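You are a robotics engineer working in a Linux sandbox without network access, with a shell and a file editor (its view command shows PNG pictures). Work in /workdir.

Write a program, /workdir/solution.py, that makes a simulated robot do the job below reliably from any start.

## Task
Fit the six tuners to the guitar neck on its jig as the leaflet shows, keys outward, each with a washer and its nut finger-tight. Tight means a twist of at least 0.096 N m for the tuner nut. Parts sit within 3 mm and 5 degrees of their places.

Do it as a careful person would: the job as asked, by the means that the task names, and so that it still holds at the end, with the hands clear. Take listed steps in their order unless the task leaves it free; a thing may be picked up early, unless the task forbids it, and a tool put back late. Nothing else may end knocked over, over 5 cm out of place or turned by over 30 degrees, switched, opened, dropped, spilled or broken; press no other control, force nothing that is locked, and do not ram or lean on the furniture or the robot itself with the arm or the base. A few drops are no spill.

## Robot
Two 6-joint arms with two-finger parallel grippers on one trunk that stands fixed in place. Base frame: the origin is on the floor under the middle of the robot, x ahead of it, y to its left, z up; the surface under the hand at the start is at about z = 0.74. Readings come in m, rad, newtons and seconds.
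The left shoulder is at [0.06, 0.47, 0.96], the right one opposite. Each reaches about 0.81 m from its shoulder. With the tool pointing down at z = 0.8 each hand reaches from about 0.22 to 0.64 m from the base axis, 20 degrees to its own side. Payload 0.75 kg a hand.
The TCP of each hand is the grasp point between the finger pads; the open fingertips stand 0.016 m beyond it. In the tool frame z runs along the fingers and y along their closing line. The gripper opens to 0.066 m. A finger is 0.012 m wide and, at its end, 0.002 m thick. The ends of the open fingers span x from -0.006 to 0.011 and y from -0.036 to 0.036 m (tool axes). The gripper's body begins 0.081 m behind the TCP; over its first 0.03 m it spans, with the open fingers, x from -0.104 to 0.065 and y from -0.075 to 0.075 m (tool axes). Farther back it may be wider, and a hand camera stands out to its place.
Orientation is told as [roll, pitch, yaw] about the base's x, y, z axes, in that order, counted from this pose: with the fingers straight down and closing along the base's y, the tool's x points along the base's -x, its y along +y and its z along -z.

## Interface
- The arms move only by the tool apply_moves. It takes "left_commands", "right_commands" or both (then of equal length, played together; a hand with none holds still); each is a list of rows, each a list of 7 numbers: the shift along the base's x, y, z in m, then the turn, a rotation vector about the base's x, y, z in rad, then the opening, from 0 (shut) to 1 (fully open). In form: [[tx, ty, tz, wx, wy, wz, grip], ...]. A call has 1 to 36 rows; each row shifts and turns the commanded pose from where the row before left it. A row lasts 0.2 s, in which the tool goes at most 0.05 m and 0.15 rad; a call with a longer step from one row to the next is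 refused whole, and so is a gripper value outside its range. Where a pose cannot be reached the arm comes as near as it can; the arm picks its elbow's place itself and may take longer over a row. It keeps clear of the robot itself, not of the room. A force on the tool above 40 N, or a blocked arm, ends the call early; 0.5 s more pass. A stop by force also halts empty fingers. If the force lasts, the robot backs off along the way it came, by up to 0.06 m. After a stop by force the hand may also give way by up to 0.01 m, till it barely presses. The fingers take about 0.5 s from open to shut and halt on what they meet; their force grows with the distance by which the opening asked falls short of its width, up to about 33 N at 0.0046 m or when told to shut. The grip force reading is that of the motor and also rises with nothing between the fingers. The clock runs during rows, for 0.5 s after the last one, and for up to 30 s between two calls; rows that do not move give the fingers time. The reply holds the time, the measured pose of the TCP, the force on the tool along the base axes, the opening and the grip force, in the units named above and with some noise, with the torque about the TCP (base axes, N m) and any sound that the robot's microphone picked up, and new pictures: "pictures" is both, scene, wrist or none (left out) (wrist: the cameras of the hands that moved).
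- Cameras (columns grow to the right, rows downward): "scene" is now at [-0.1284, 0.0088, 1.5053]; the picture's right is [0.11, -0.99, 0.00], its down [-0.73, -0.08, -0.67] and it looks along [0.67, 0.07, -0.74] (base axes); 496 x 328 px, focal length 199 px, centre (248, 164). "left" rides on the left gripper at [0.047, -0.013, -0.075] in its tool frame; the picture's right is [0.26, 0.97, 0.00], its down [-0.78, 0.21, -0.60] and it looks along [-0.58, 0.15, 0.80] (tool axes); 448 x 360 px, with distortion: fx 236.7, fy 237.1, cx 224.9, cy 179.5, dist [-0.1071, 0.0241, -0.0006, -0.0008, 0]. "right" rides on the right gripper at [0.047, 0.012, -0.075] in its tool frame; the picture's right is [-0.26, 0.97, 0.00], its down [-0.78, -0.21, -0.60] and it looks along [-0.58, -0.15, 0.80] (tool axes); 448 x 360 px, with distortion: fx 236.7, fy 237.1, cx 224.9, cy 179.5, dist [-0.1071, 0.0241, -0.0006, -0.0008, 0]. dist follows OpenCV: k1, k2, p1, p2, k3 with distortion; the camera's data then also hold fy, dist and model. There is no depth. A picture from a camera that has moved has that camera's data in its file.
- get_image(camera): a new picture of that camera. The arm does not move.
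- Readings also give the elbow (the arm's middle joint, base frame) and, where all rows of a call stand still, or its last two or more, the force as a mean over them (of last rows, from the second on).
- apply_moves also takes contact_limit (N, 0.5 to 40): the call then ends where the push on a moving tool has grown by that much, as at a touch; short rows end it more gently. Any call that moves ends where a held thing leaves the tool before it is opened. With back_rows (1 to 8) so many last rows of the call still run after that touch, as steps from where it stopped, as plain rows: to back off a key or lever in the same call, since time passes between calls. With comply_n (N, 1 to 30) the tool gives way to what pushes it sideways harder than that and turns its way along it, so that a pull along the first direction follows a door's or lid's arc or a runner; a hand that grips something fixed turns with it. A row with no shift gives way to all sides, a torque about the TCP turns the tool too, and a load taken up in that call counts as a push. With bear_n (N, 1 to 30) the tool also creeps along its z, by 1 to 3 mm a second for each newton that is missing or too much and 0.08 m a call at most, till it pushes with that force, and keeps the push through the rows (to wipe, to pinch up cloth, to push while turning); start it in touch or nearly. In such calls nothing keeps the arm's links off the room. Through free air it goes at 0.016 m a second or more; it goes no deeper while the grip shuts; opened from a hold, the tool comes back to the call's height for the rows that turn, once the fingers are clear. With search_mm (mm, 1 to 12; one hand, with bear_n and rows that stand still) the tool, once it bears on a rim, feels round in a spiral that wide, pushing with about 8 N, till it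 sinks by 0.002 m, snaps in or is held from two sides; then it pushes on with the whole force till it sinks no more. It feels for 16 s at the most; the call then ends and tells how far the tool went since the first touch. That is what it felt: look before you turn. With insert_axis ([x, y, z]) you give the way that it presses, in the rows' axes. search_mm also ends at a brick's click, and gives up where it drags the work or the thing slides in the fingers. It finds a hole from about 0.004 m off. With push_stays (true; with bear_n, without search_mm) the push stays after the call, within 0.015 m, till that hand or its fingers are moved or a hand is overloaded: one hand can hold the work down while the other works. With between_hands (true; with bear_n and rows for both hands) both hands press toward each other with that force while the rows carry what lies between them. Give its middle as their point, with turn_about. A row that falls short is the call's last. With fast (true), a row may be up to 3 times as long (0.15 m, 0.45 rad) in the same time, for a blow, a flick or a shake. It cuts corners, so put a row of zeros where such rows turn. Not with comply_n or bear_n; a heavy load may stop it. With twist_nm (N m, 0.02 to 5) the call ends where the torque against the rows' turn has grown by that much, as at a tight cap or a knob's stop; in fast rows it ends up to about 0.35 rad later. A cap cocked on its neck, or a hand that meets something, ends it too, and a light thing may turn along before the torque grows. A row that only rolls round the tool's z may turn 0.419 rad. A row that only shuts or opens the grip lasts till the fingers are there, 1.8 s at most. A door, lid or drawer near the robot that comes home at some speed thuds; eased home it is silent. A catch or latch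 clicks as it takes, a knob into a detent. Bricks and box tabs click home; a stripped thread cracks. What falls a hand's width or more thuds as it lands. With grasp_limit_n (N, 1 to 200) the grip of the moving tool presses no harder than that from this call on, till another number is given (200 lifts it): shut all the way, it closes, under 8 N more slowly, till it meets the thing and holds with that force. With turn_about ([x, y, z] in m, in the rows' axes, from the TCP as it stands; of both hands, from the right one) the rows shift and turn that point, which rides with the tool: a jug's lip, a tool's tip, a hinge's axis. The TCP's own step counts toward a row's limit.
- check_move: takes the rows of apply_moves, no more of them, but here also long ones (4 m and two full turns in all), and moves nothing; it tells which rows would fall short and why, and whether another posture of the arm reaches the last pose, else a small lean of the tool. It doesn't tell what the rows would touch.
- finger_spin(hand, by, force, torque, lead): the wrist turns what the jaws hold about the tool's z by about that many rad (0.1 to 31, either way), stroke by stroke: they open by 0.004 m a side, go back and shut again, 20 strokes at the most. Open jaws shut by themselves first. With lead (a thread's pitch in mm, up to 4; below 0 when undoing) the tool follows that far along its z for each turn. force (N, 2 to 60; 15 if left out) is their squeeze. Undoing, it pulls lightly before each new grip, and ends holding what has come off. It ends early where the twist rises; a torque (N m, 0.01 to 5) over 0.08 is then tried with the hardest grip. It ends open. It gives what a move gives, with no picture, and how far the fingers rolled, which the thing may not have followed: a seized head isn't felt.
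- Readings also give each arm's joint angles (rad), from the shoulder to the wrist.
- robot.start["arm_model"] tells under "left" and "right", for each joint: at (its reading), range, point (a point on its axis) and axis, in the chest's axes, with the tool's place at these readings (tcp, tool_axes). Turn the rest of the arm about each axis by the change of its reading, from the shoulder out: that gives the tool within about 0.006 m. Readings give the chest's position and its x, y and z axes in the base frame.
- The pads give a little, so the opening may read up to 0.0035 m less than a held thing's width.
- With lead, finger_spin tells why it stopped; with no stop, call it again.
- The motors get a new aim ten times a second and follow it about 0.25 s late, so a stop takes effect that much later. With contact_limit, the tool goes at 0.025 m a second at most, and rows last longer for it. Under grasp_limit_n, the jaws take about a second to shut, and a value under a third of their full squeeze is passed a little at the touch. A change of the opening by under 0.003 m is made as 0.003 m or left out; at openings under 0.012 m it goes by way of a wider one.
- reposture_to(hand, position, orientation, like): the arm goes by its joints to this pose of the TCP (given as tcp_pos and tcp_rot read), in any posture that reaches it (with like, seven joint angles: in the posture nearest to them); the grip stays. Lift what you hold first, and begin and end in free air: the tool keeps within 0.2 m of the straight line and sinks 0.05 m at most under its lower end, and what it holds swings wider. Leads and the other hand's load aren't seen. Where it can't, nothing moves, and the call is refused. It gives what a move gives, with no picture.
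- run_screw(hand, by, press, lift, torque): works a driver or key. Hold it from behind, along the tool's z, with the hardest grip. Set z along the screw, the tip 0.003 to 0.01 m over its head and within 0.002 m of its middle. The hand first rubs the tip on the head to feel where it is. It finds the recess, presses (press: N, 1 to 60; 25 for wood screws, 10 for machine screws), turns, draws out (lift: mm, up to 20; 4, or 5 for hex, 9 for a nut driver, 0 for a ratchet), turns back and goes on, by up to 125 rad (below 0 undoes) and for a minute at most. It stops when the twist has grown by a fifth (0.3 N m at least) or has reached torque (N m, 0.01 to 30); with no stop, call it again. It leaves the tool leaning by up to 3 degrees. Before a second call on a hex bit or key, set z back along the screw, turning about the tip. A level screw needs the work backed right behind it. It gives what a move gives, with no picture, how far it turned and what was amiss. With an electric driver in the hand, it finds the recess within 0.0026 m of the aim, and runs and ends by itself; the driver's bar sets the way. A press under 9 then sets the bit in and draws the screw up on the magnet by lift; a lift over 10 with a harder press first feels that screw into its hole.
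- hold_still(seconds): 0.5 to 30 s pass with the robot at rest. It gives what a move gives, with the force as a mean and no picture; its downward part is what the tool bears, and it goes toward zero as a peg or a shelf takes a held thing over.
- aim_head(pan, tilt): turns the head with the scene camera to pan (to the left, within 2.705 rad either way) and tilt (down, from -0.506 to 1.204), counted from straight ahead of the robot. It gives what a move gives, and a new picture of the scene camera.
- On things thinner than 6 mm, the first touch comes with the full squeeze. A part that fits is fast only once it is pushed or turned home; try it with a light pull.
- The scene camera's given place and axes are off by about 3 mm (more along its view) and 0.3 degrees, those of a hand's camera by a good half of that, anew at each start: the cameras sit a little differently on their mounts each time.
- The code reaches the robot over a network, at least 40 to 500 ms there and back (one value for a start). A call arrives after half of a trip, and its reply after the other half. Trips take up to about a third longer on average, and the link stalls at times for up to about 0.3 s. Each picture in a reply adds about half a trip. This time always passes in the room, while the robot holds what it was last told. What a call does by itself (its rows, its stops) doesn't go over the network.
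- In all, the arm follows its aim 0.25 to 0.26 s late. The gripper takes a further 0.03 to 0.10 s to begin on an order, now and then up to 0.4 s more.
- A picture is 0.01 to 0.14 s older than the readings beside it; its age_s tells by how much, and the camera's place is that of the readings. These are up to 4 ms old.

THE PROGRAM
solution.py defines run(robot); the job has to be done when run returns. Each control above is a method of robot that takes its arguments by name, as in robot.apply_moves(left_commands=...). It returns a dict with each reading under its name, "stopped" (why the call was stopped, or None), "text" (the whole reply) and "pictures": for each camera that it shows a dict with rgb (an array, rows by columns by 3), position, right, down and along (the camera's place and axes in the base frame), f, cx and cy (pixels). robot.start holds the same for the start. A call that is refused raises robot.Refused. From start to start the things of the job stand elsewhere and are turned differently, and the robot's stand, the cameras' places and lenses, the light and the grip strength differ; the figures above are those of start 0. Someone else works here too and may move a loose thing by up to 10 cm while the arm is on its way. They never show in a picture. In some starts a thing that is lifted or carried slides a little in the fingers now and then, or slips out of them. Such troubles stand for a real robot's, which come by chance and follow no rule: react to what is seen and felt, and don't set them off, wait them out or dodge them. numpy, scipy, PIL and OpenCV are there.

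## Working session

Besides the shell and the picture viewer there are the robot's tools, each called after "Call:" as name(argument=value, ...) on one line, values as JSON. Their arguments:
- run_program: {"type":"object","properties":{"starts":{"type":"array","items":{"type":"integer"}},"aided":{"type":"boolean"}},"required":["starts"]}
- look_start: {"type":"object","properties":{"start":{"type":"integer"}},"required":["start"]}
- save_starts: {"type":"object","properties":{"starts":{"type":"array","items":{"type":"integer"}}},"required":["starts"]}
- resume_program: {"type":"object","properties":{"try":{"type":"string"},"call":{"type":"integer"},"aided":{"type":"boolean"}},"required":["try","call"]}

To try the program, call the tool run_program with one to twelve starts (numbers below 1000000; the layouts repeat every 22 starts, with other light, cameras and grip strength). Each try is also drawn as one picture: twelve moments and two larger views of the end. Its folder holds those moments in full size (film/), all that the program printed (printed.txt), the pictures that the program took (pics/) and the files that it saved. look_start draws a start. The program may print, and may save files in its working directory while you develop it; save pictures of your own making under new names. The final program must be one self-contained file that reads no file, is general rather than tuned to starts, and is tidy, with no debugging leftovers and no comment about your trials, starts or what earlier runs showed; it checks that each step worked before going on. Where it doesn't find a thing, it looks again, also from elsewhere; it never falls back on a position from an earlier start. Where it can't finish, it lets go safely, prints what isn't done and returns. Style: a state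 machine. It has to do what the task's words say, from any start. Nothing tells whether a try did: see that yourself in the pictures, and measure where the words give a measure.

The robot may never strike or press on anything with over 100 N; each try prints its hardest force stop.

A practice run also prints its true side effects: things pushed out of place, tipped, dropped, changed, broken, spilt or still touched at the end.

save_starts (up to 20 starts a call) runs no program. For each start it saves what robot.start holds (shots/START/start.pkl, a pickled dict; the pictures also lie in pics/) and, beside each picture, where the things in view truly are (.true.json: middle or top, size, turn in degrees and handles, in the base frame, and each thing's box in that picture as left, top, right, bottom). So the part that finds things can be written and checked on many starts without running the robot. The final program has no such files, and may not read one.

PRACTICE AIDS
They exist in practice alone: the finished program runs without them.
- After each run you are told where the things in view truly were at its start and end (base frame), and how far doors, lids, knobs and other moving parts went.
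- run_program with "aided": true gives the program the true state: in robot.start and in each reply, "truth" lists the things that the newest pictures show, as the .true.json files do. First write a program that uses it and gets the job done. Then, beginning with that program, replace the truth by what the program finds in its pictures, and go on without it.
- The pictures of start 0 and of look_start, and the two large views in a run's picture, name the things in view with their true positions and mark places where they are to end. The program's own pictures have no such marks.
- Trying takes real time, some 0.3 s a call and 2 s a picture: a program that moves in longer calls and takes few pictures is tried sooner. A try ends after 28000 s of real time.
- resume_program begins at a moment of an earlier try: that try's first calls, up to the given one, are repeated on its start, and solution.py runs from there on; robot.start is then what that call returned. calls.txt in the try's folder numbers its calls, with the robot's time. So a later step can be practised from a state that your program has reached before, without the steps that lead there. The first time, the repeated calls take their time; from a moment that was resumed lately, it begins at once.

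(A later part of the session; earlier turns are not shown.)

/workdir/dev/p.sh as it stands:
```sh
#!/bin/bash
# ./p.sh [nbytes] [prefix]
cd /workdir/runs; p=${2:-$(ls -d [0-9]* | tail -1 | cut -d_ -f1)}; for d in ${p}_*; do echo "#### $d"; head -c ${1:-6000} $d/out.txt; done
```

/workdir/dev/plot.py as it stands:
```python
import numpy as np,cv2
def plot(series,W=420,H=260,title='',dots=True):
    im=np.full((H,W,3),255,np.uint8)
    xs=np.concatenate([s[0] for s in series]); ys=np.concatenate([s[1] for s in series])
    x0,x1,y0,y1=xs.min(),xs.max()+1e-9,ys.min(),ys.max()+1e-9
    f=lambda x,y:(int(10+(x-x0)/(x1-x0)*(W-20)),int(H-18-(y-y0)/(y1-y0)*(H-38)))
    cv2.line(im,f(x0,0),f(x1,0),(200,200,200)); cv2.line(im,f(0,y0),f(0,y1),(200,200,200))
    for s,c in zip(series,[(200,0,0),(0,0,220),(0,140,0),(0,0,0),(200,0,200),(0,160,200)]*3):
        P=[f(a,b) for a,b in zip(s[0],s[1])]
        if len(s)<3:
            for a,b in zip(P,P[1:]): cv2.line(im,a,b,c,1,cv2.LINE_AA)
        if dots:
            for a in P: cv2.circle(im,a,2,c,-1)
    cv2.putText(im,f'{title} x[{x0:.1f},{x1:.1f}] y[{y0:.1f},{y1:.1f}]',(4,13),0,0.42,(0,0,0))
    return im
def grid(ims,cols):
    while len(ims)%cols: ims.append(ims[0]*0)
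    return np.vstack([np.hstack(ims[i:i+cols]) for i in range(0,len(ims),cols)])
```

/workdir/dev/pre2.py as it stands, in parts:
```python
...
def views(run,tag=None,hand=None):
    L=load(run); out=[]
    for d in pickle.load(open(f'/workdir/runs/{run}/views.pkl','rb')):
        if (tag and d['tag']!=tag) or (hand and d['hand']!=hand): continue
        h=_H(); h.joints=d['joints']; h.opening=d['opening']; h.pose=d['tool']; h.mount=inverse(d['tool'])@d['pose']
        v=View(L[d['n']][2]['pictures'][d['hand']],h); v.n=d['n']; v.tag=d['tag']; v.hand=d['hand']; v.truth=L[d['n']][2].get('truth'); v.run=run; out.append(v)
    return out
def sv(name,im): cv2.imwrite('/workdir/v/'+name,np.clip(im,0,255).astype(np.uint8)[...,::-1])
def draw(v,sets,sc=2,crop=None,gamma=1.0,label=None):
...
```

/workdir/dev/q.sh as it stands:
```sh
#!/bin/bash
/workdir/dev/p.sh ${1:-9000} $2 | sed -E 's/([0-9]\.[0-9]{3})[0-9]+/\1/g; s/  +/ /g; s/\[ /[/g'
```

View /workdir/v/t.png

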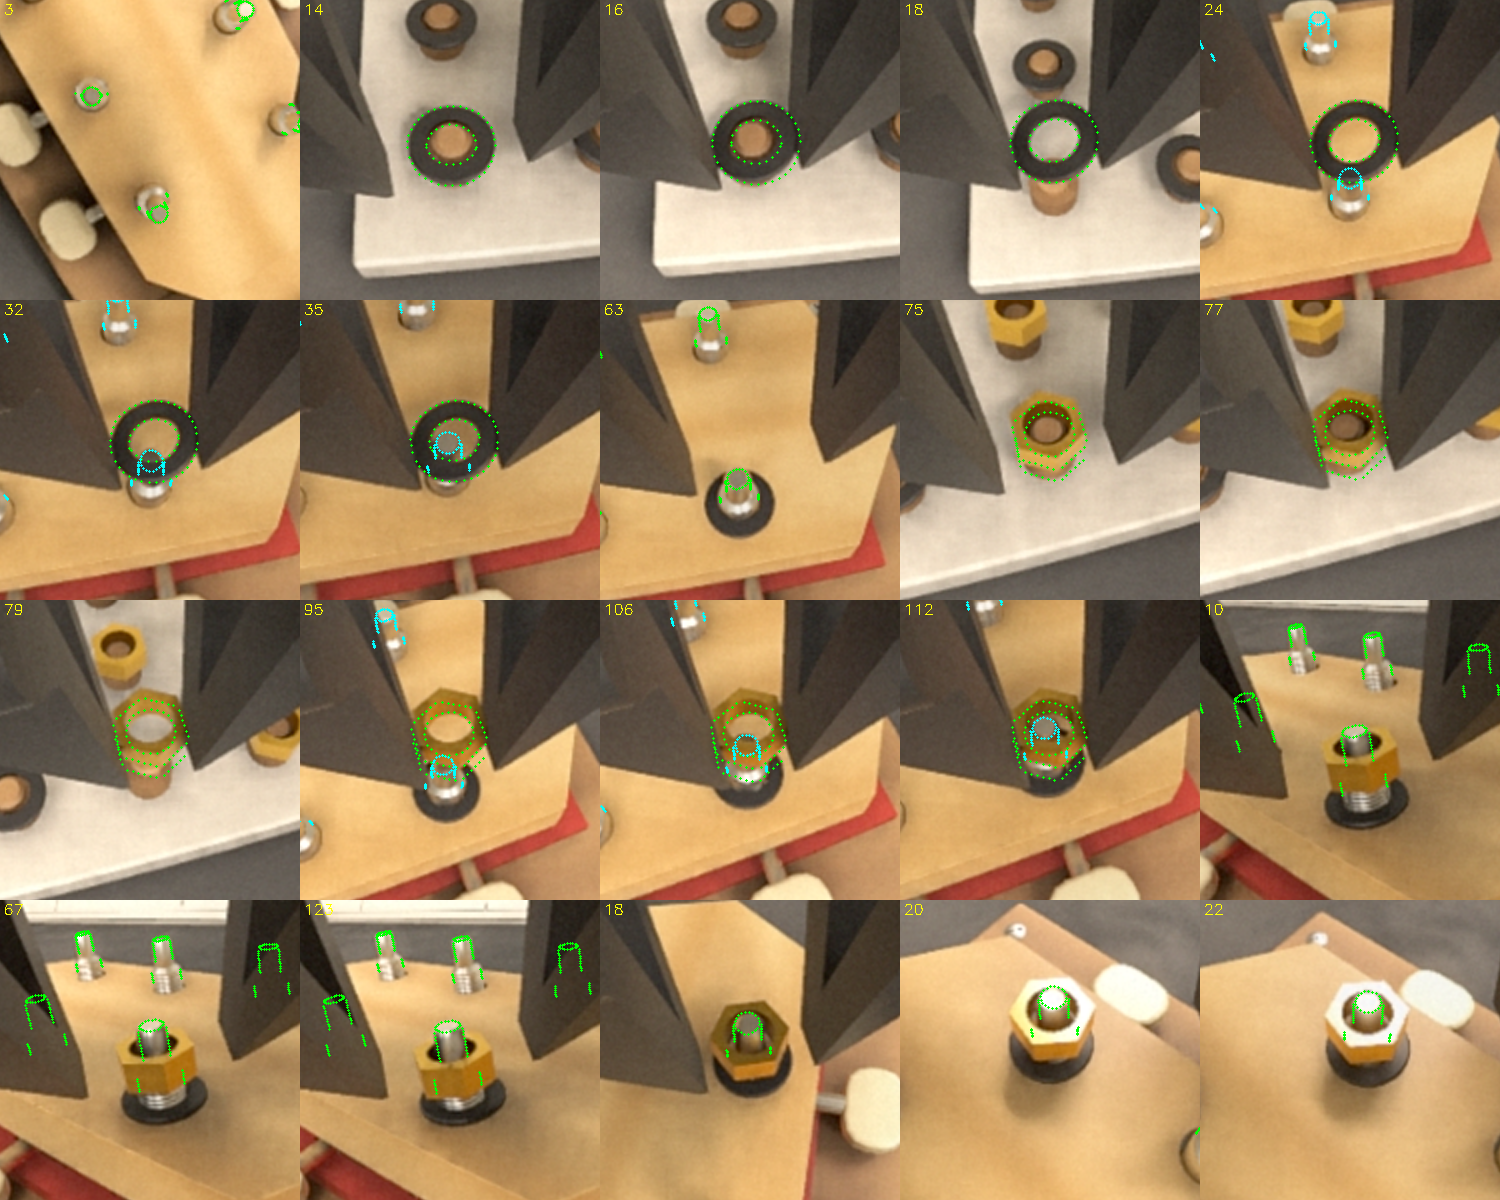

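```bash
cd /workdir/dev; ./q.sh 9000 024 | cut -c1-140; cat > n1.py <<'EOF'
from pre2 import *
V=views('024_start7'); print([v.n for v in V])
V=V[-14:]
sv('t.png',grid([draw(v,[],1.5,(np.array([0.393,-0.03,0.79]),120),0.8) for v in V[1:-1:2]+V[-1:]],4))
EOF
python3 n1.py
```

```text
#### 024_start7
== find_neck [299]
neck 1.0 [261.62 90.84 755.32] [-0.06 -0.13 2.62]
== pick_neck [301]
 neck 1.0 [261.55 90.86 755.23] [-0.03 -0.26 2.54] vs guess [-0.06 0.02 0.23] op 60.1
 [306] ["left hand out of reach, approached as far as the arm can: row 4 (row 4: the arm would meet the robot's body; short by 0.005 m and 0
 neck 1.0 [260.36 90.59 755.27] [0.05 -0.12 2.63] vs guess [-1.2 -0.27 0.27] op 45.9
== lift_neck [309]
tool [252.2 330.93 772.73] [-0.1 0.38 0.3 ] [3.3, -4.1, -11.8] [-0.02, -0.03, 0.09]
 neck 1.0 [262.99 88.67 766.09] [-0.53 -0.65 2.99] vs guess [0.26 -0.24 0.77] op 45.9
tool [251.8 332.57 779.99] [0.27 0.37 0.1 ] [3.3, -1.4, -11.8] [-0.08, -0.04, -0.08]
 neck 1.0 [261.47 90.46 771.61] [-0.25 -0.8 2.75] vs guess [0.02 -0.11 0.57] op 45.9
tool [249.98 333.05 788.21] [0.39 0.73 0.22] [-0.2, -1.0, -11.7] [-0.04, -0.07, 0.04]
 neck 1.0 [260.28 91.03 779.44] [0.15 -0.16 2.85] vs guess [0.16 -0.06 0.77] op 45.9
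tool [248.72 333.63 795.21] [0.54 1. 0.24] [-1.7, 1.2, -11.6] [-0.03, -0.09, -0.08]
 neck 1.0 [259.49 91.7 785.87] [0.19 0.24 2.9 ] vs guess [0.59 0. 0.87] op 45.9
 neck 0.98 [262.18 90.52 788.03] [0.05 -0.18 3.04] vs guess [3.28 -1.18 3.03] op 45.9
== carry_neck [319]
plate 0.582 [0.11 -0.1 0.24] [-0.04 0.01 -0.39]
 neck 0.98 [391.17 -39.06 823.72] [-0.05 0.67 -0.38] vs guess [-1.02 2.06 -3.52] op 45.9
== lower_neck [324]
34 True [8.1, -7.6, -9.1]
 neck 0.96 [393.07 -40.57 813.14] [0.37 0.99 -0.88] vs guess [-0.89 0.01 -0.17] op 45.9
29 False [5.3, -5.3, -5.6]
 neck 0.96 [394.59 -40.56 809.05] [0.31 0.45 -0.88] vs guess [0.36 0.12 -0.1 ] op 45.9
24 True [-5.6, 5.8, -5.5]
 neck 0.96 [393.82 -40.59 804.66] [0.64 0.86 -0.78] vs guess [-0.43 -0.08 0.18] op 45.9
21 False [4.5, -6.5, -6.1]
 neck 0.96 [394.13 -40.5 801.71] [0.08 0.57 -0.68] vs guess [0.12 0.59 0.9 ] op 45.9
18 False [-5.8, 5.8, -4.6]
 neck 0.93 [392.28 -39.59 801.53] [-0.92 0.75 -0.59] vs guess [-0.44 -1. 5.4 ] op 45.9
15 False [1.9, -4.7, 4.3]
 neck 0.99 [396.33 -41.53 802.35] [-2.49 0.22 -0.46] vs guess [0.43 0.72 4.55] op 45.9
12 False [-0.1, 0.2, 11.5]
 neck 0.98 [395.34 -41.24 801.44] [-2.45 -0.24 -0.55] vs guess [-1.23 0.81 3.08] op 44.0
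9 False [-7.6, 8.0, -1.9]
 neck 0.42 [392.68 -39.88 779.82] [-2.08 1.5 -0.13] vs guess [-0.46 -0.48 -5.55] op 44.0
6 False [-2.7, -0.6, -9.8]
 neck 0.48 [393.27 -39.47 779.51] [-0.99 2.5 -0.29] vs guess [0.06 0.77 -3.23] op 44.0
3 False [-0.7, 2.5, -11.1]
 neck 0.5 [393.2 -40.57 780.76] [1.85 2.33 -0.98] vs guess [-0.28 -0.78 -0.56] op 44.0
0 False [4.8, -6.6, -6.3]
 neck 0.51 [395.43 -40.48 780.98] [0.99 1.92 -0.87] vs guess [1.77 0.08 0.87] op 44.0
-3 False [2.7, -2.1, 0.3]
 neck 0.36 [395.13 -39.44 779.86] [-0.31 0.55 -0.68] vs guess [-0.55 0.48 1.89] op 44.0
 neck 0.47 [395.65 -39.63 780.34] [0.9 -0.87 -0.5 ] vs guess [1.46 0.81 0.1 ] op 44.0
 neck 0.47 [395.51 -39.61 779.9 ] [0.17 -0.45 -0.57] vs guess [1.32 0.83 -0.34] op 62.0
[{'name': 'guitar neck', 'centre': [0.394, 0.197, 0.778], 'size': [0.633, 0.082, 0.028], 'yaw': -90.0, 'tilt': 0, 'foot_top_z': [0.764, 0.79
== choose_washer [390]
[2, 4, 10, 12, 14, 16, 18, 20, 22, 25, 30, 41, 51, 62, 65, 68, 71, 74, 77, 80, 83, 86, 88, 91]
```

View /workdir/v/t.png

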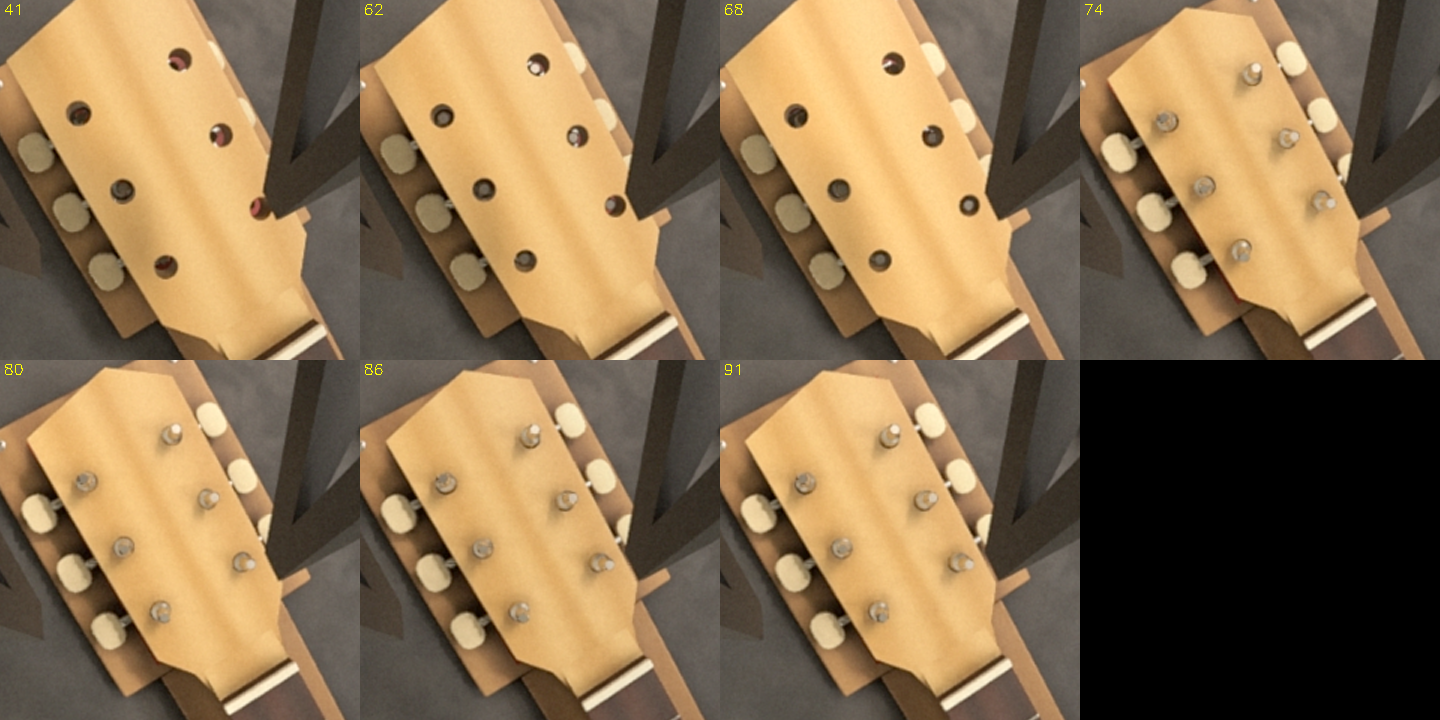

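```bash
cd /workdir/dev && ls -la . src && wc -l src/* && cat b.sh q.sh && cat devtail.py
```

```text
.:
total 748
drwxr-xr-x 3 agent agent   4096 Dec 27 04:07 .
drwxr-xr-x 9 agent agent   4096 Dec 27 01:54 ..
-rw-r--r-- 1 agent agent    676 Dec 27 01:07 a1.py
-rw-r--r-- 1 agent agent    585 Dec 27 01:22 a10.py
-rw-r--r-- 1 agent agent    627 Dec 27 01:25 a11.py
-rw-r--r-- 1 agent agent   1395 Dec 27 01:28 a12.py
-rw-r--r-- 1 agent agent    953 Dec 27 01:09 a2.py
-rw-r--r-- 1 agent agent   1427 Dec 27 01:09 a3.py
-rw-r--r-- 1 agent agent    255 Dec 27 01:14 a4.py
-rw-r--r-- 1 agent agent   3247 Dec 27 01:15 a5.py
-rw-r--r-- 1 agent agent    430 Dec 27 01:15 a6.py
-rw-r--r-- 1 agent agent   1892 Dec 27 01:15 a7.py
-rw-r--r-- 1 agent agent    942 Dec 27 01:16 a8.py
-rw-r--r-- 1 agent agent   2577 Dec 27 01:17 a9.py
-rw-r--r-- 1 agent agent   2150 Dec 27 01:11 arm0.py
-rwxr-xr-x 1 agent agent    375 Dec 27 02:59 b.sh
-rw-r--r-- 1 agent agent    254 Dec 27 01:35 b1.py
-rw-r--r-- 1 agent agent    304 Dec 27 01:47 c1.py
-rw-r--r-- 1 agent agent    324 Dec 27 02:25 c10.py
-rw-r--r-- 1 agent agent    389 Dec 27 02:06 c11.py
-rw-r--r-- 1 agent agent    834 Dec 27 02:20 c12.py
-rw-r--r-- 1 agent agent    737 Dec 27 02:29 c13.py
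-rw-r--r-- 1 agent agent    579 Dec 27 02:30 c14.py
-rw-r--r-- 1 agent agent    640 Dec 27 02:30 c15.py
-rw-r--r-- 1 agent agent   1413 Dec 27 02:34 c16.py
-rw-r--r-- 1 agent agent   1054 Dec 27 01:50 c2.py
-rw-r--r-- 1 agent agent    245 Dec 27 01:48 c3.py
-rw-r--r-- 1 agent agent   1545 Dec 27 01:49 c4.py
-rw-r--r-- 1 agent agent    439 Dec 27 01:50 c5.py
-rw-r--r-- 1 agent agent    169 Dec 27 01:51 c6.py
-rw-r--r-- 1 agent agent   2336 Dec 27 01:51 c7.py
-rw-r--r-- 1 agent agent    520 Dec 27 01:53 c8.py
-rw-r--r-- 1 agent agent    362 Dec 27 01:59 c9.py
-rw-r--r-- 1 agent agent    213 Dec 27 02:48 d1.py
-rw-r--r-- 1 agent agent   1025 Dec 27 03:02 d10.py
-rw-r--r-- 1 agent agent   1710 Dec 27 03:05 d11.py
-rw-r--r-- 1 agent agent    262 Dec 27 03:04 d12.py
-rw-r--r-- 1 agent agent   1074 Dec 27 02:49 d2.py
-rw-r--r-- 1 agent agent    990 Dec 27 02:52 d3.py
-rw-r--r-- 1 agent agent    560 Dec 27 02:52 d4.py
-rw-r--r-- 1 agent agent    836 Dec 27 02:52 d5.py
-rw-r--r-- 1 agent agent    319 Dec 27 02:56 d6.py
-rw-r--r-- 1 agent agent    615 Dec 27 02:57 d7.py
-rw-r--r-- 1 agent agent    695 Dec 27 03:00 d8.py
-rw-r--r-- 1 agent agent   1294 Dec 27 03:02 d9.py
-rw-r--r-- 1 agent agent   3889 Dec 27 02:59 devtail.py
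-rw-r--r-- 1 agent agent    872 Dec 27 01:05 e1.py
-rw-r--r-- 1 agent agent    922 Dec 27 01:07 e2.py
-rw-r--r-- 1 agent agent   1280 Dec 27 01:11 e3.py
-rw-r--r-- 1 agent agent   1852 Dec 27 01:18 e4.py
-rw-r--r-- 1 agent agent    481 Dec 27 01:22 e5.py
-rw-r--r-- 1 agent agent    751 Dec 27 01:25 e6.py
-rw-r--r-- 1 agent agent    968 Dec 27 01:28 e7.py
-rw-r--r-- 1 agent agent   1706 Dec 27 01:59 e8.py
-rw-r--r-- 1 agent agent   1494 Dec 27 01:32 e9.py
-rw-r--r-- 1 agent agent   3836 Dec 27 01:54 f1.py
-rw-r--r-- 1 agent agent   2585 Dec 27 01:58 f2.py
-rw-r--r-- 1 agent agent    680 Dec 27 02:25 f3.py
-rw-r--r-- 1 agent agent   1699 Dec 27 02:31 f4.py
-rw-r--r-- 1 agent agent   2857 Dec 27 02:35 f5.py
-rw-r--r-- 1 agent agent   1350 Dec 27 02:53 g1.py
-rw-r--r-- 1 agent agent   5576 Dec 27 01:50 geo.py
-rw-r--r-- 1 agent agent    767 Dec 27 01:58 h1.py
-rw-r--r-- 1 agent agent   1061 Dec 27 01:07 kin.py
-rw-r--r-- 1 agent agent   7215 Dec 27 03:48 lay.pkl
-rw-r--r-- 1 agent agent   1179 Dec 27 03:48 lay.py
-rw-r--r-- 1 agent agent     44 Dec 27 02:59 main.py
-rw-r--r-- 1 agent agent    866 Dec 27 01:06 mont.py
-rw-r--r-- 1 agent agent    346 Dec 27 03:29 mv.py
-rw-r--r-- 1 agent agent    178 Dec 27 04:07 n1.py
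-rwxr-xr-x 1 agent agent    178 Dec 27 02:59 p.sh
-rw-r--r-- 1 agent agent     24 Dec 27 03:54 par.py
-rw-r--r-- 1 agent agent    983 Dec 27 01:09 plot.py
-rw-r--r-- 1 agent agent 380189 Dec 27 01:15 poses.pkl
-rw-r--r-- 1 agent agent    172 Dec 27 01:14 pre.py
-rw-r--r-- 1 agent agent   1656 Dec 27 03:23 pre2.py
-rwxr-xr-x 1 agent agent    108 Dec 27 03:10 q.sh
-rw-r--r-- 1 agent agent   1588 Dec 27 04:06 r1.py
-rw-r--r-- 1 agent agent   1328 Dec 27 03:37 s1.py
-rw-r--r-- 1 agent agent   1083 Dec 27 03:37 s2.py
-rw-r--r-- 1 agent agent    883 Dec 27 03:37 s3.py
drwxr-xr-x 2 agent agent   4096 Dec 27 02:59 src
-rw-r--r-- 1 agent agent   2308 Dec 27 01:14 vis0.py
-rw-r--r-- 1 agent agent   2501 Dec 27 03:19 w1.py
-rw-r--r-- 1 agent agent    290 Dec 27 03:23 w1v.py
-rw-r--r-- 1 agent agent    841 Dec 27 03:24 w2.py
-rw-r--r-- 1 agent agent   1324 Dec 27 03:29 w3.py
-rw-r--r-- 1 agent agent   1282 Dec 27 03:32 w4.py
-rw-r--r-- 1 agent agent   1352 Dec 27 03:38 w5.py
-rw-r--r-- 1 agent agent   2888 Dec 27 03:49 w6.py
-rw-r--r-- 1 agent agent   1173 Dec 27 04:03 w7.py
-rw-r--r-- 1 agent agent   1578 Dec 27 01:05 xlib.py

src:
total 92
drwxr-xr-x 2 agent agent  4096 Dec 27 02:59 .
drwxr-xr-x 3 agent agent  4096 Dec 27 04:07 ..
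-rw-r--r-- 1 agent agent  4073 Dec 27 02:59 00_base.py
-rw-r--r-- 1 agent agent  1688 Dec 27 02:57 05_gripper.py
-rw-r--r-- 1 agent agent  9797 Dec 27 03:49 10_hand.py
-rw-r--r-- 1 agent agent  8718 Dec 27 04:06 20_view.py
-rw-r--r-- 1 agent agent  5126 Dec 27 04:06 30_fingers_plate.py
-rw-r--r-- 1 agent agent  5942 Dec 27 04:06 40_tuner.py
-rw-r--r-- 1 agent agent  1286 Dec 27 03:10 45_neck.py
-rw-r--r-- 1 agent agent  2424 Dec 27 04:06 50_board.py
-rw-r--r-- 1 agent agent  1855 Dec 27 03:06 60_room.py
-rw-r--r-- 1 agent agent 20658 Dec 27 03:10 70_job.py
  155 src/00_base.py
   41 src/05_gripper.py
  201 src/10_hand.py
  178 src/20_view.py
  102 src/30_fingers_plate.py
  101 src/40_tuner.py
   22 src/45_neck.py
   45 src/50_board.py
   37 src/60_room.py
  391 src/70_job.py
 1273 total
#!/bin/bash
# ./b.sh [-r run call] files...
cd /workdir/dev; R=""
if [ "$1" = "-r" ]; then R=$(python3 -c "
import base64;print('import base64\nRESUME=(%d,base64.b64decode(%r))'%($3,base64.b64encode(open('/workdir/runs/$2/ck/$3.pkl','rb').read()).decode()))"); shift 3; fi
(cat src/*.py devtail.py; echo "$R"; cat "$@") > ../solution.py; python3 -m py_compile ../solution.py
#!/bin/bash
/workdir/dev/p.sh ${1:-9000} $2 | sed -E 's/([0-9]\.[0-9]{3})[0-9]+/\1/g; s/  +/ /g; s/\[ /[/g'


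# ---- development only
import pickle, time, sys, os, traceback
np.set_printoptions(suppress=True, linewidth=200, precision=2, legacy='1.25')
class Logged:
    def __init__(s, robot, base=0):
        s.r = robot; s.start = robot.start; s.Refused = robot.Refused; s.log = [('start', {}, robot.start)]; s.last=robot.start; s.base=base
    @property
    def n(s): return s.base+len(s.log)-1
    def __getattr__(s, n):
        if n.startswith('__'): raise AttributeError(n)
        def f(**k):
            o = getattr(s.r, n)(**k); s.log.append((n, k, o))
            if 'time' in o: s.last=o
            if o.get('stopped'): print('   [%d] %s stopped: %s' % (s.n, n, o['stopped'][:130]))
            extra=[l[:170] for l in o.get('text','').split('\n') if any(w in l for w in ('sound','heard','click','thud','crack','left the','out of reach'))]
            if extra: print('   [%d]' % s.n, extra)
            return o
        return f
    def save(s, n='log.pkl'): pickle.dump(s.log, open(n, 'wb'))
VIEWS=[]
_look=Hand.look
def look(self):
    v=_look(self); v.n=len(self.robot.log)-1
    VIEWS.append(dict(n=v.n,hand=self.name,pose=v.pose,tool=v.tool,joints=v.joints,opening=v.opening,tag=TAG[0])); return v
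Hand.look=look
TAG=[None]
class _P(pickle.Pickler):
    def persistent_id(s,o):
        if isinstance(o,Logged): return 'robot'
class _U(pickle.Unpickler):
    def persistent_load(s,i): return s.robot
    def find_class(s,m,n):
        return globals()[n] if n in globals() and isinstance(globals()[n],type) and globals()[n].__module__==Job.__module__ else super().find_class(m,n)
def plain(o):
    if isinstance(o,Logged): return ('@robot',)
    if isinstance(o,Hand): return ('@hand',o.name)
    if type(o) in (list,tuple): return type(o)(plain(x) for x in o)
    if type(o) is dict: return {k:plain(x) for k,x in o.items()}
    if type(o).__module__==Job.__module__: return ('@obj',type(o).__name__,plain(vars(o)))
    return o
def unplain(o,job):
    if type(o) is tuple and o and isinstance(o[0],str):
        if o[0]=='@robot': return job.robot
        if o[0]=='@hand': return job.H[o[1]]
        if o[0]=='@obj': x=globals()[o[1]].__new__(globals()[o[1]]); vars(x).update(unplain(o[2],job)); return x
    if type(o) in (list,tuple): return type(o)(unplain(x,job) for x in o)
    if type(o) is dict: return {k:unplain(x,job) for k,x in o.items()}
    return o
def checkpoint(job,name):
    os.makedirs('ck',exist_ok=True)
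    hands={h.name:plain({k:v for k,v in vars(h).items() if k!='reply'}) for h in job.hands}
    pickle.dump((name,hands,plain({k:v for k,v in vars(job).items() if k!='H'})),open('ck/%d.pkl'%job.robot.n,'wb'))
def restore(robot,blob):
    name,hands,state=pickle.loads(blob); job=Job.__new__(Job); job.robot=robot; job.H={h:Hand.__new__(Hand) for h in hands}
    for h in hands: vars(job.H[h]).update(unplain(hands[h],job))
    vars(job).update(unplain(state,job)); return job,name
RESUME=None
STOP_AT=None
def truths(robot,name):
    for e in robot.log[::-1]:
        if e[2].get('truth'): return [t for t in e[2]['truth'] if t['name']==name]
    return []
def dev(f):
    def run(robot):
        robot=Logged(robot,RESUME[0] if RESUME else 0)
        out=sys.stdout; sys.stdout=open('out.txt','w',buffering=1)
        try:
            if RESUME: job,name=restore(robot,RESUME[1])
            else: job,name=Job(robot),'find_things'
            f(job,name)
        except Exception:
            traceback.print_exc(file=sys.stdout)
        finally: robot.save(); pickle.dump(VIEWS,open('views.pkl','wb'))
    return run
def drive(job,name,until=None):
    state=getattr(job,name)
    while state and state.__name__!=until:
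        TAG[0]=state.__name__; checkpoint(job,state.__name__); print('== %s [%d]'%(state.__name__,job.robot.n)); state=state()
    if state: checkpoint(job,state.__name__); print('== %s [%d] (held)'%(state.__name__,job.robot.n))
```

```bash
cd /workdir/dev && cat src/00_base.py src/05_gripper.py src/10_hand.py
```

```text
"""Fit six tuners, washers and nuts to a guitar neck on its jig."""

import cv2
import numpy as np
from scipy.ndimage import map_coordinates
from scipy.optimize import least_squares
from scipy.spatial import ConvexHull
from scipy.spatial.transform import Rotation

MM = 0.001
DEG = np.pi / 180
UP = np.array([0.0, 0.0, 1.0])
TABLE = 0.74


class Trouble(Exception):
    """A step could not be carried out."""


# ---------------------------------------------------------------- geometry

def norm(v, axis=None):
    return np.linalg.norm(v, axis=axis)


def unit(v):
    return v / np.maximum(np.linalg.norm(v, axis=-1, keepdims=True), 1e-12)


def wrap(angle, period=2 * np.pi):
    return (angle + period / 2) % period - period / 2


def rot_z(a):
    c, s = np.cos(a), np.sin(a)
    return np.array([[c, -s, 0], [s, c, 0], [0, 0, 1.0]])


def rot_y(a):
    c, s = np.cos(a), np.sin(a)
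    return np.array([[c, 0, s], [0, 1.0, 0], [-s, 0, c]])


def rot(vector):
    return cv2.Rodrigues(np.asarray(vector, float))[0]


def rotvec(matrix):
    return Rotation.from_matrix(matrix).as_rotvec()


def frame(R=np.eye(3), p=(0, 0, 0)):
    T = np.eye(4)
    T[:3, :3], T[:3, 3] = R, p
    return T


def flat(p, yaw=0.0):
    return frame(rot_z(yaw), p)


def inverse(T):
    return frame(T[:3, :3].T, -T[:3, :3].T @ T[:3, 3])


def place(T, points):
    return np.asarray(points, float) @ T[:3, :3].T + T[:3, 3]


def moved(T, shift):
    T = T.copy()
    T[..., :3, 3] += shift
    return T


def raised(T, height):
    return moved(T, UP * height)


def turned(T, R, about):
    return frame(R @ T[:3, :3], about + R @ (T[:3, 3] - about))


def yaw_of(T):
    return np.arctan2(T[1, 0], T[0, 0])


def tilt_of(T):
    return np.arccos(np.clip(T[2, 2], -1, 1))


def angle_between(A, B):
    return norm(rotvec(A[:3, :3] @ B[:3, :3].T))


def between(start, goal, step=0.02):
    """Poses along the straight line from start to goal, the start left out."""
    shift, turn = goal[:3, 3] - start[:3, 3], rotvec(goal[:3, :3] @ start[:3, :3].T)
    count = int(max(norm(shift) / step, norm(turn) / 0.1) + 0.99)
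    return [frame(rot(turn * k) @ start[:3, :3], start[:3, 3] + shift * k) for k in np.arange(1, count + 1) / max(count, 1)]


def attitude(yaw, lean):
    """Tool axes; a positive lean turns the hand camera towards looking straight down."""
    return rot_z(yaw) @ rot_y(np.pi + lean)


def tool_at(point, R, held=(0, 0, 0)):
    """The tool pose with axes R that puts the tool-frame point `held` at `point`."""
    return frame(R, np.asarray(point) - R @ np.asarray(held, float))


def rectangle(x0, x1, y0, y1):
    return np.array([[x0, y0], [x1, y0], [x1, y1], [x0, y1]])


def circle(centre, radius, count):
    """Points, tangents and outward normals round a level circle."""
    angles = np.arange(count) * 2 * np.pi / count
    normals = np.c_[np.cos(angles), np.sin(angles), np.zeros(count)]
    return np.asarray(centre) + normals * radius, np.cross(UP, normals), normals


def polygon(corners, z, spacing, trim=0.12):
    """Points, tangents and outward normals along an anticlockwise polygon at the level z."""
    corners = np.c_[np.asarray(corners, float), np.full(len(corners), z)]
    points, tangents = [], []
    for a, b in zip(corners, np.roll(corners, -1, 0)):
        ks = np.linspace(trim, 1 - trim, max(int(norm(b - a) / spacing), 2))[:, None]
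        points.append(a + (b - a) * ks)
        tangents.append(np.tile(unit(b - a), (len(ks), 1)))
    tangents = np.vstack(tangents)
    return np.vstack(points), tangents, np.cross(tangents, UP)


def joined(parts):
    return [np.vstack(column) for column in zip(*parts)]


def prism(corners, z0, z1):
    return np.array([[x, y, z] for x, y in np.asarray(corners)[:, :2] for z in (z0, z1)])


def cylinder(radius, z0, z1):
    return prism(circle((0, 0, 0), radius, 12)[0], z0, z1)


def lattice(xs, ys, zs):
    return np.stack(np.meshgrid(xs, ys, zs, indexing="ij"), -1).reshape(-1, 3)


def steps(low, high, step):
    return np.linspace(low, high, int(np.ceil((high - low) / step)) + 1)


# ---------------------------------------------------------------- the gripper's shape (tool frame)

TIP_X, TIP_Z = (-0.002, 0.0074), 0.0152
FULL_OPENING = 0.066
HAND_BODY = [prism(rectangle(-0.035, 0.035, -0.080, 0.080), -0.2, -0.060),
             prism(rectangle(0.030, 0.070, -0.040, 0.040), -0.105, -0.068),
             prism(rectangle(-0.110, -0.030, -0.040, 0.040), -0.145, -0.092)]


def finger_hull(side, opening):
    half = opening / 2
    corners = []
    for back, low, high, thick in ((0, 0, 0, 0.003), (0.02, -0.0076, 0.0045, 0.0115), (0.045, -0.017, 0.013, 0.024),
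                                   (0.066, -0.025, 0.021, 0.045)):
        corners += [[x, side * (half + y), TIP_Z - back]
                    for x in (TIP_X[0] + low, TIP_X[1] + high) for y in (0.109 * back, thick)]
    return np.array(corners)


class Shape:
    """The gripper at one opening, as convex solids."""

    def __init__(self, opening):
        solids = [finger_hull(-1, opening), finger_hull(1, opening), *HAND_BODY]
        self.corners = np.vstack(solids)
        self.faces = [np.unique(ConvexHull(solid).equations.round(6), axis=0) for solid in solids]

    def lowest(self, T):
        return place(T, self.corners)[:, 2].min()

    def clearance(self, T, points):
        """The least gap to the table and to the given points; negative where they overlap."""
        local = place(inverse(T), points)
        local = local[(np.abs(local - [-0.02, 0, -0.09]) < [0.105, 0.095, 0.125]).all(1)]
        gaps = [(local @ faces[:, :3].T + faces[:, 3]).max(1).min(initial=0.015) for faces in self.faces]
        return min(self.lowest(T) - TABLE, *gaps)


OPEN_HAND = Shape(FULL_OPENING)


# ---------------------------------------------------------------- arms

UPPER_ARM, FOREARM, WRIST_TO_TCP = 0.30594, 0.300, 0.1997
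CREEP = 0.07
STAND_FRONT, STAND_TOP = 0.167, 0.824
LEAFLET_SIZE, LEAFLET_SLOPE = (0.21, 0.265), 0.45
CLEAR_LEVEL = TABLE + 0.075


class Hand:
    """One arm: its kinematics, its calibration and moves that allow for joint friction.

    `joints` are the angles as the motors read them; poses are true ones, with the calibration
    applied. `slack` is how far each joint's aim is ahead of the joint.
    """

    def __init__(self, robot, name):
        self.robot, self.name = robot, name
        start = robot.start
        self.shoulder = np.add(start["arm_model"][name]["point"][1], start["chest position"])
        self.offsets, self.shift = np.zeros(6), np.zeros(3)
        self.slack = np.zeros(6)
        self.grip = 1.0
        self.leaflet = None
        self.note(start)
        self.given_mount = inverse(self.forward(self.joints)) @ camera_pose(start["pictures"][name])
        self.mount = self.given_mount

    def forward(self, q):
        upper = rot_z(q[0]) @ rot_y(q[1])
        fore = upper @ rot_y(q[2])
        R = fore @ rot_z(q[3]) @ rot_y(q[4]) @ rot_z(q[5])
        return frame(R, self.shoulder + UPPER_ARM * upper[:, 2] + FOREARM * fore[:, 2] + WRIST_TO_TCP * R[:, 2])

    def backward(self, T):
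        """The joint angles for a pose, or for each of a stack of poses."""
        x, y, z = np.moveaxis(T[..., :3, 3] - WRIST_TO_TCP * T[..., :3, 2] - self.shoulder, -1, 0)
        elbow = np.arccos(np.clip((x * x + y * y + z * z - UPPER_ARM ** 2 - FOREARM ** 2) / (2 * UPPER_ARM * FOREARM), -1, 1))
        waist = np.arctan2(y, x)
        lift = np.arctan2(np.hypot(x, y), z) - np.arctan2(FOREARM * np.sin(elbow), UPPER_ARM + FOREARM * np.cos(elbow))
        fore = Rotation.from_euler("ZY", np.stack([waist, lift + elbow], -1).reshape(-1, 2)).inv().as_matrix()
        M = fore.reshape(T[..., :3, :3].shape) @ T[..., :3, :3]
        return np.stack([waist, lift, elbow, np.arctan2(M[..., 1, 2], M[..., 0, 2]), np.arccos(np.clip(M[..., 2, 2], -1, 1)),
                         np.arctan2(M[..., 2, 1], -M[..., 2, 0])], -1)

    def jacobian(self, q):
        upper = rot_z(q[0]) @ rot_y(q[1])
        fore = upper @ rot_y(q[2])
        T = self.forward(q)
        elbow = self.shoulder + UPPER_ARM * upper[:, 2]
        wrist = elbow + FOREARM * fore[:, 2]
        axes = np.array([UP, upper[:, 1], upper[:, 1], fore[:, 2], (fore @ rot_z(q[3]))[:, 1], T[:3, 2]])
        arms = T[:3, 3] - np.array([self.shoulder, self.shoulder, elbow, wrist, wrist, wrist])
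        return np.vstack([np.cross(axes, arms).T, axes.T])

    def pose_at(self, q):
        return moved(self.forward(q + self.offsets), self.shift)

    def joints_for(self, T):
        return self.backward(moved(T, -self.shift)) - self.offsets

    @property
    def pose(self):
        return self.pose_at(self.joints)

    def margin(self, T):
        """How far (roughly in rad) a pose, or each of a stack, lies inside the arm's range."""
        waist, lift, elbow, twist, bend, roll = np.moveaxis(self.joints_for(T), -1, 0)
        span = UPPER_ARM * np.sin(lift) + FOREARM * np.sin(lift + elbow)
        return np.min([elbow - 0.42, (1.4 - lift) * 2, (span - 0.2) * 8, 2.95 - np.abs(roll), 1.9 - np.abs(twist),
                       bend - 0.27, 2.05 - bend, 1.0 - waist * np.sign(self.shoulder[1])], axis=0)

    def friction(self, q):
        return np.array([6.3, 6.0 + 9.5 * np.sin(max(q[1], 0)), 8.3, 2.2, 2.2, 5.2]) * 0.001

    def aim_for(self, q, slack):
        """The commanded pose that holds the joints at q against gravity."""
        span = UPPER_ARM * np.sin(q[1]) + FOREARM * np.sin(q[1] + q[2])
        return self.forward(q + slack + [0, -0.045 * span, 0, 0, 0, 0])

    def note(self, reply):
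        R = Rotation.from_euler("xyz", reply[self.name + "_tcp_rot"]).as_matrix() @ rot_y(np.pi)
        self.joints = self.backward(frame(R, reply[self.name + "_tcp_pos"]))
        self.opening = reply[self.name + "_opening"]
        self.reply = reply
        return reply

    def send(self, rows, **options):
        rows = np.array(rows, float)
        rows[:, :6] = np.diff(np.round(np.cumsum(rows[:, :6], 0), 4), axis=0, prepend=0)
        for first in range(0, len(rows), 36):
            chunk = rows[first:first + 36].tolist()
            reply = self.note(self.robot.apply_moves(**{self.name + "_commands": chunk}, **options))
            if reply["stopped"]:
                self.slack = np.zeros(6)
                break
        return reply

    def rows_through(self, poses, pace=1.0, since=None):
        """Rows that take the tool through the poses, with each joint's friction taken up ahead.

        While something holds the tool back, the rows must go on from the pose last asked for, `since`.
        """
        q, rows = self.joints if since is None else self.joints_for(since), []
        aim = self.aim_for(q, self.slack)
        for T in poses:
            target = self.joints_for(T)
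            limit = self.friction(target) * 0.9
            self.slack = np.clip(self.slack + 6 * (target - q), -limit, limit)
            new = self.aim_for(target, self.slack)
            shift, turn = new[:3, 3] - aim[:3, 3], rotvec(new[:3, :3] @ aim[:3, :3].T)
            parts = int(max(norm(shift) / (0.045 * pace), norm(turn) / (0.145 * pace))) + 1
            rows += [[*shift / parts, *turn / parts, self.grip]] * parts
            q, aim = target, new
        return rows

    def follow(self, poses, pace=1.0, since=None, **options):
        return self.send(self.rows_through(poses, pace, since), **options)

    def go(self, goal, step=0.02, **options):
        """Go to the goal in a straight line."""
        return self.follow(between(self.pose, goal, step) or [goal], **options)

    def swing(self, start, goal):
        """Poses from start to goal: the wrist goes straight and the hand's joints turn evenly."""
        a, b = self.joints_for(start), self.joints_for(goal)
        wrists = [T[:3, 3] - WRIST_TO_TCP * T[:3, 2] for T in (start, goal)]
        count = int(max(norm(goal[:3, 3] - start[:3, 3]) / 0.035, (norm((b - a)[3:]) + abs(b[0] - a[0])) / 0.125)) + 1
        poses = []
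        for k in np.arange(1, count + 1) / count:
            T = self.pose_at(a + (b - a) * k)
            T[:3, 3] = wrists[0] + (wrists[1] - wrists[0]) * k + WRIST_TO_TCP * T[:3, 2]
            T[2, 3] = start[2, 3] + (goal[2, 3] - start[2, 3]) * k
            poses.append(T)
        return poses

    def keep_off(self, T, height):
        """The pose lifted over the height and over the robot's stand, and drawn back from the leaflet."""
        T = raised(T, max(height - OPEN_HAND.lowest(T), 0))
        if self.leaflet is not None:
            x, y, z = place(inverse(self.leaflet) @ T, OPEN_HAND.corners).T
            depth = (x - LEAFLET_SLOPE * z + 0.02)[(np.abs(y) < LEAFLET_SIZE[0] + 0.03) & (z < LEAFLET_SIZE[1] + 0.03)]
            T = moved(T, -self.leaflet[:3, 0] * depth.max(initial=0))
        x, _, z = place(T, OPEN_HAND.corners).T
        return raised(T, (STAND_TOP + 0.02 - z[x < STAND_FRONT + 0.02]).max(initial=0))

    def travel(self, goal, height=CLEAR_LEVEL, **options):
        """Rise until the gripper is over the height, cross over and come down on the goal."""
        here = self.pose
        top, over = self.keep_off(here, height), self.keep_off(goal, height)
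        poses = between(here, top) + [self.keep_off(T, height) for T in self.swing(top, over)] + between(over, goal, 0.012)
        return self.follow(poses, **options)

    def nudge(self, shift, held=(0, 0, 0), **options):
        """One small straight step, sized so that the tool-frame point `held` moves by `shift` in spite of friction."""
        q, J = self.joints, self.jacobian(self.joints)
        to_joints, limit = np.linalg.inv(J)[:, :3], self.friction(q) * 0.92
        to_point = J[:3] + np.cross(J[3:].T, self.pose[:3, :3] @ held).T

        def motion(step):
            lead = self.slack + to_joints @ step
            return lead - np.clip(lead, -limit, limit) * (1 - CREEP)

        step = np.array(shift, float)
        for _ in range(80):
            step += 0.6 * (shift - to_point @ motion(step))
        step = np.round(step * min(1, 0.03 / max(norm(step), 1e-9)), 4)
        lead, expected = self.slack + to_joints @ step, motion(step)
        reply = self.send([[*step, 0, 0, 0, self.grip]], **options)
        if not reply["stopped"]:
            self.slack = np.clip(lead - 0.65 * expected - 0.35 * (self.joints - q), -limit, limit)
        return reply

    def error(self, goal, held):
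        return place(goal, held) - place(self.pose, held)

    def settle(self, goal, held=(0, 0, 0), across=0.4 * MM, height=0.8 * MM, angle=0.7 * DEG, tries=14):
        """Bring the tool-frame point `held` to where the goal pose has it."""
        for _ in range(3):
            if angle_between(goal, self.pose) > angle:
                self.go(goal)
        for _ in range(tries):
            e = self.error(goal, held)
            if norm(e[:2]) < across and abs(e[2]) < height:
                return True
            if abs(e[2]) < height / 2:
                e[2] = 0
            self.nudge(e * 0.9, held)
        return False

    def set_opening(self, width, **options):
        self.grip = float(np.clip(width / FULL_OPENING, 0, 1))
        return self.send([[0, 0, 0, 0, 0, 0, self.grip]], **options)

    def look(self):
        """A picture from the hand camera, with the camera's calibrated pose."""
        picture = self.robot.get_image(camera=self.name)["pictures"][self.name]
        self.joints = self.backward(camera_pose(picture) @ inverse(self.given_mount))
        return View(picture, self)
```

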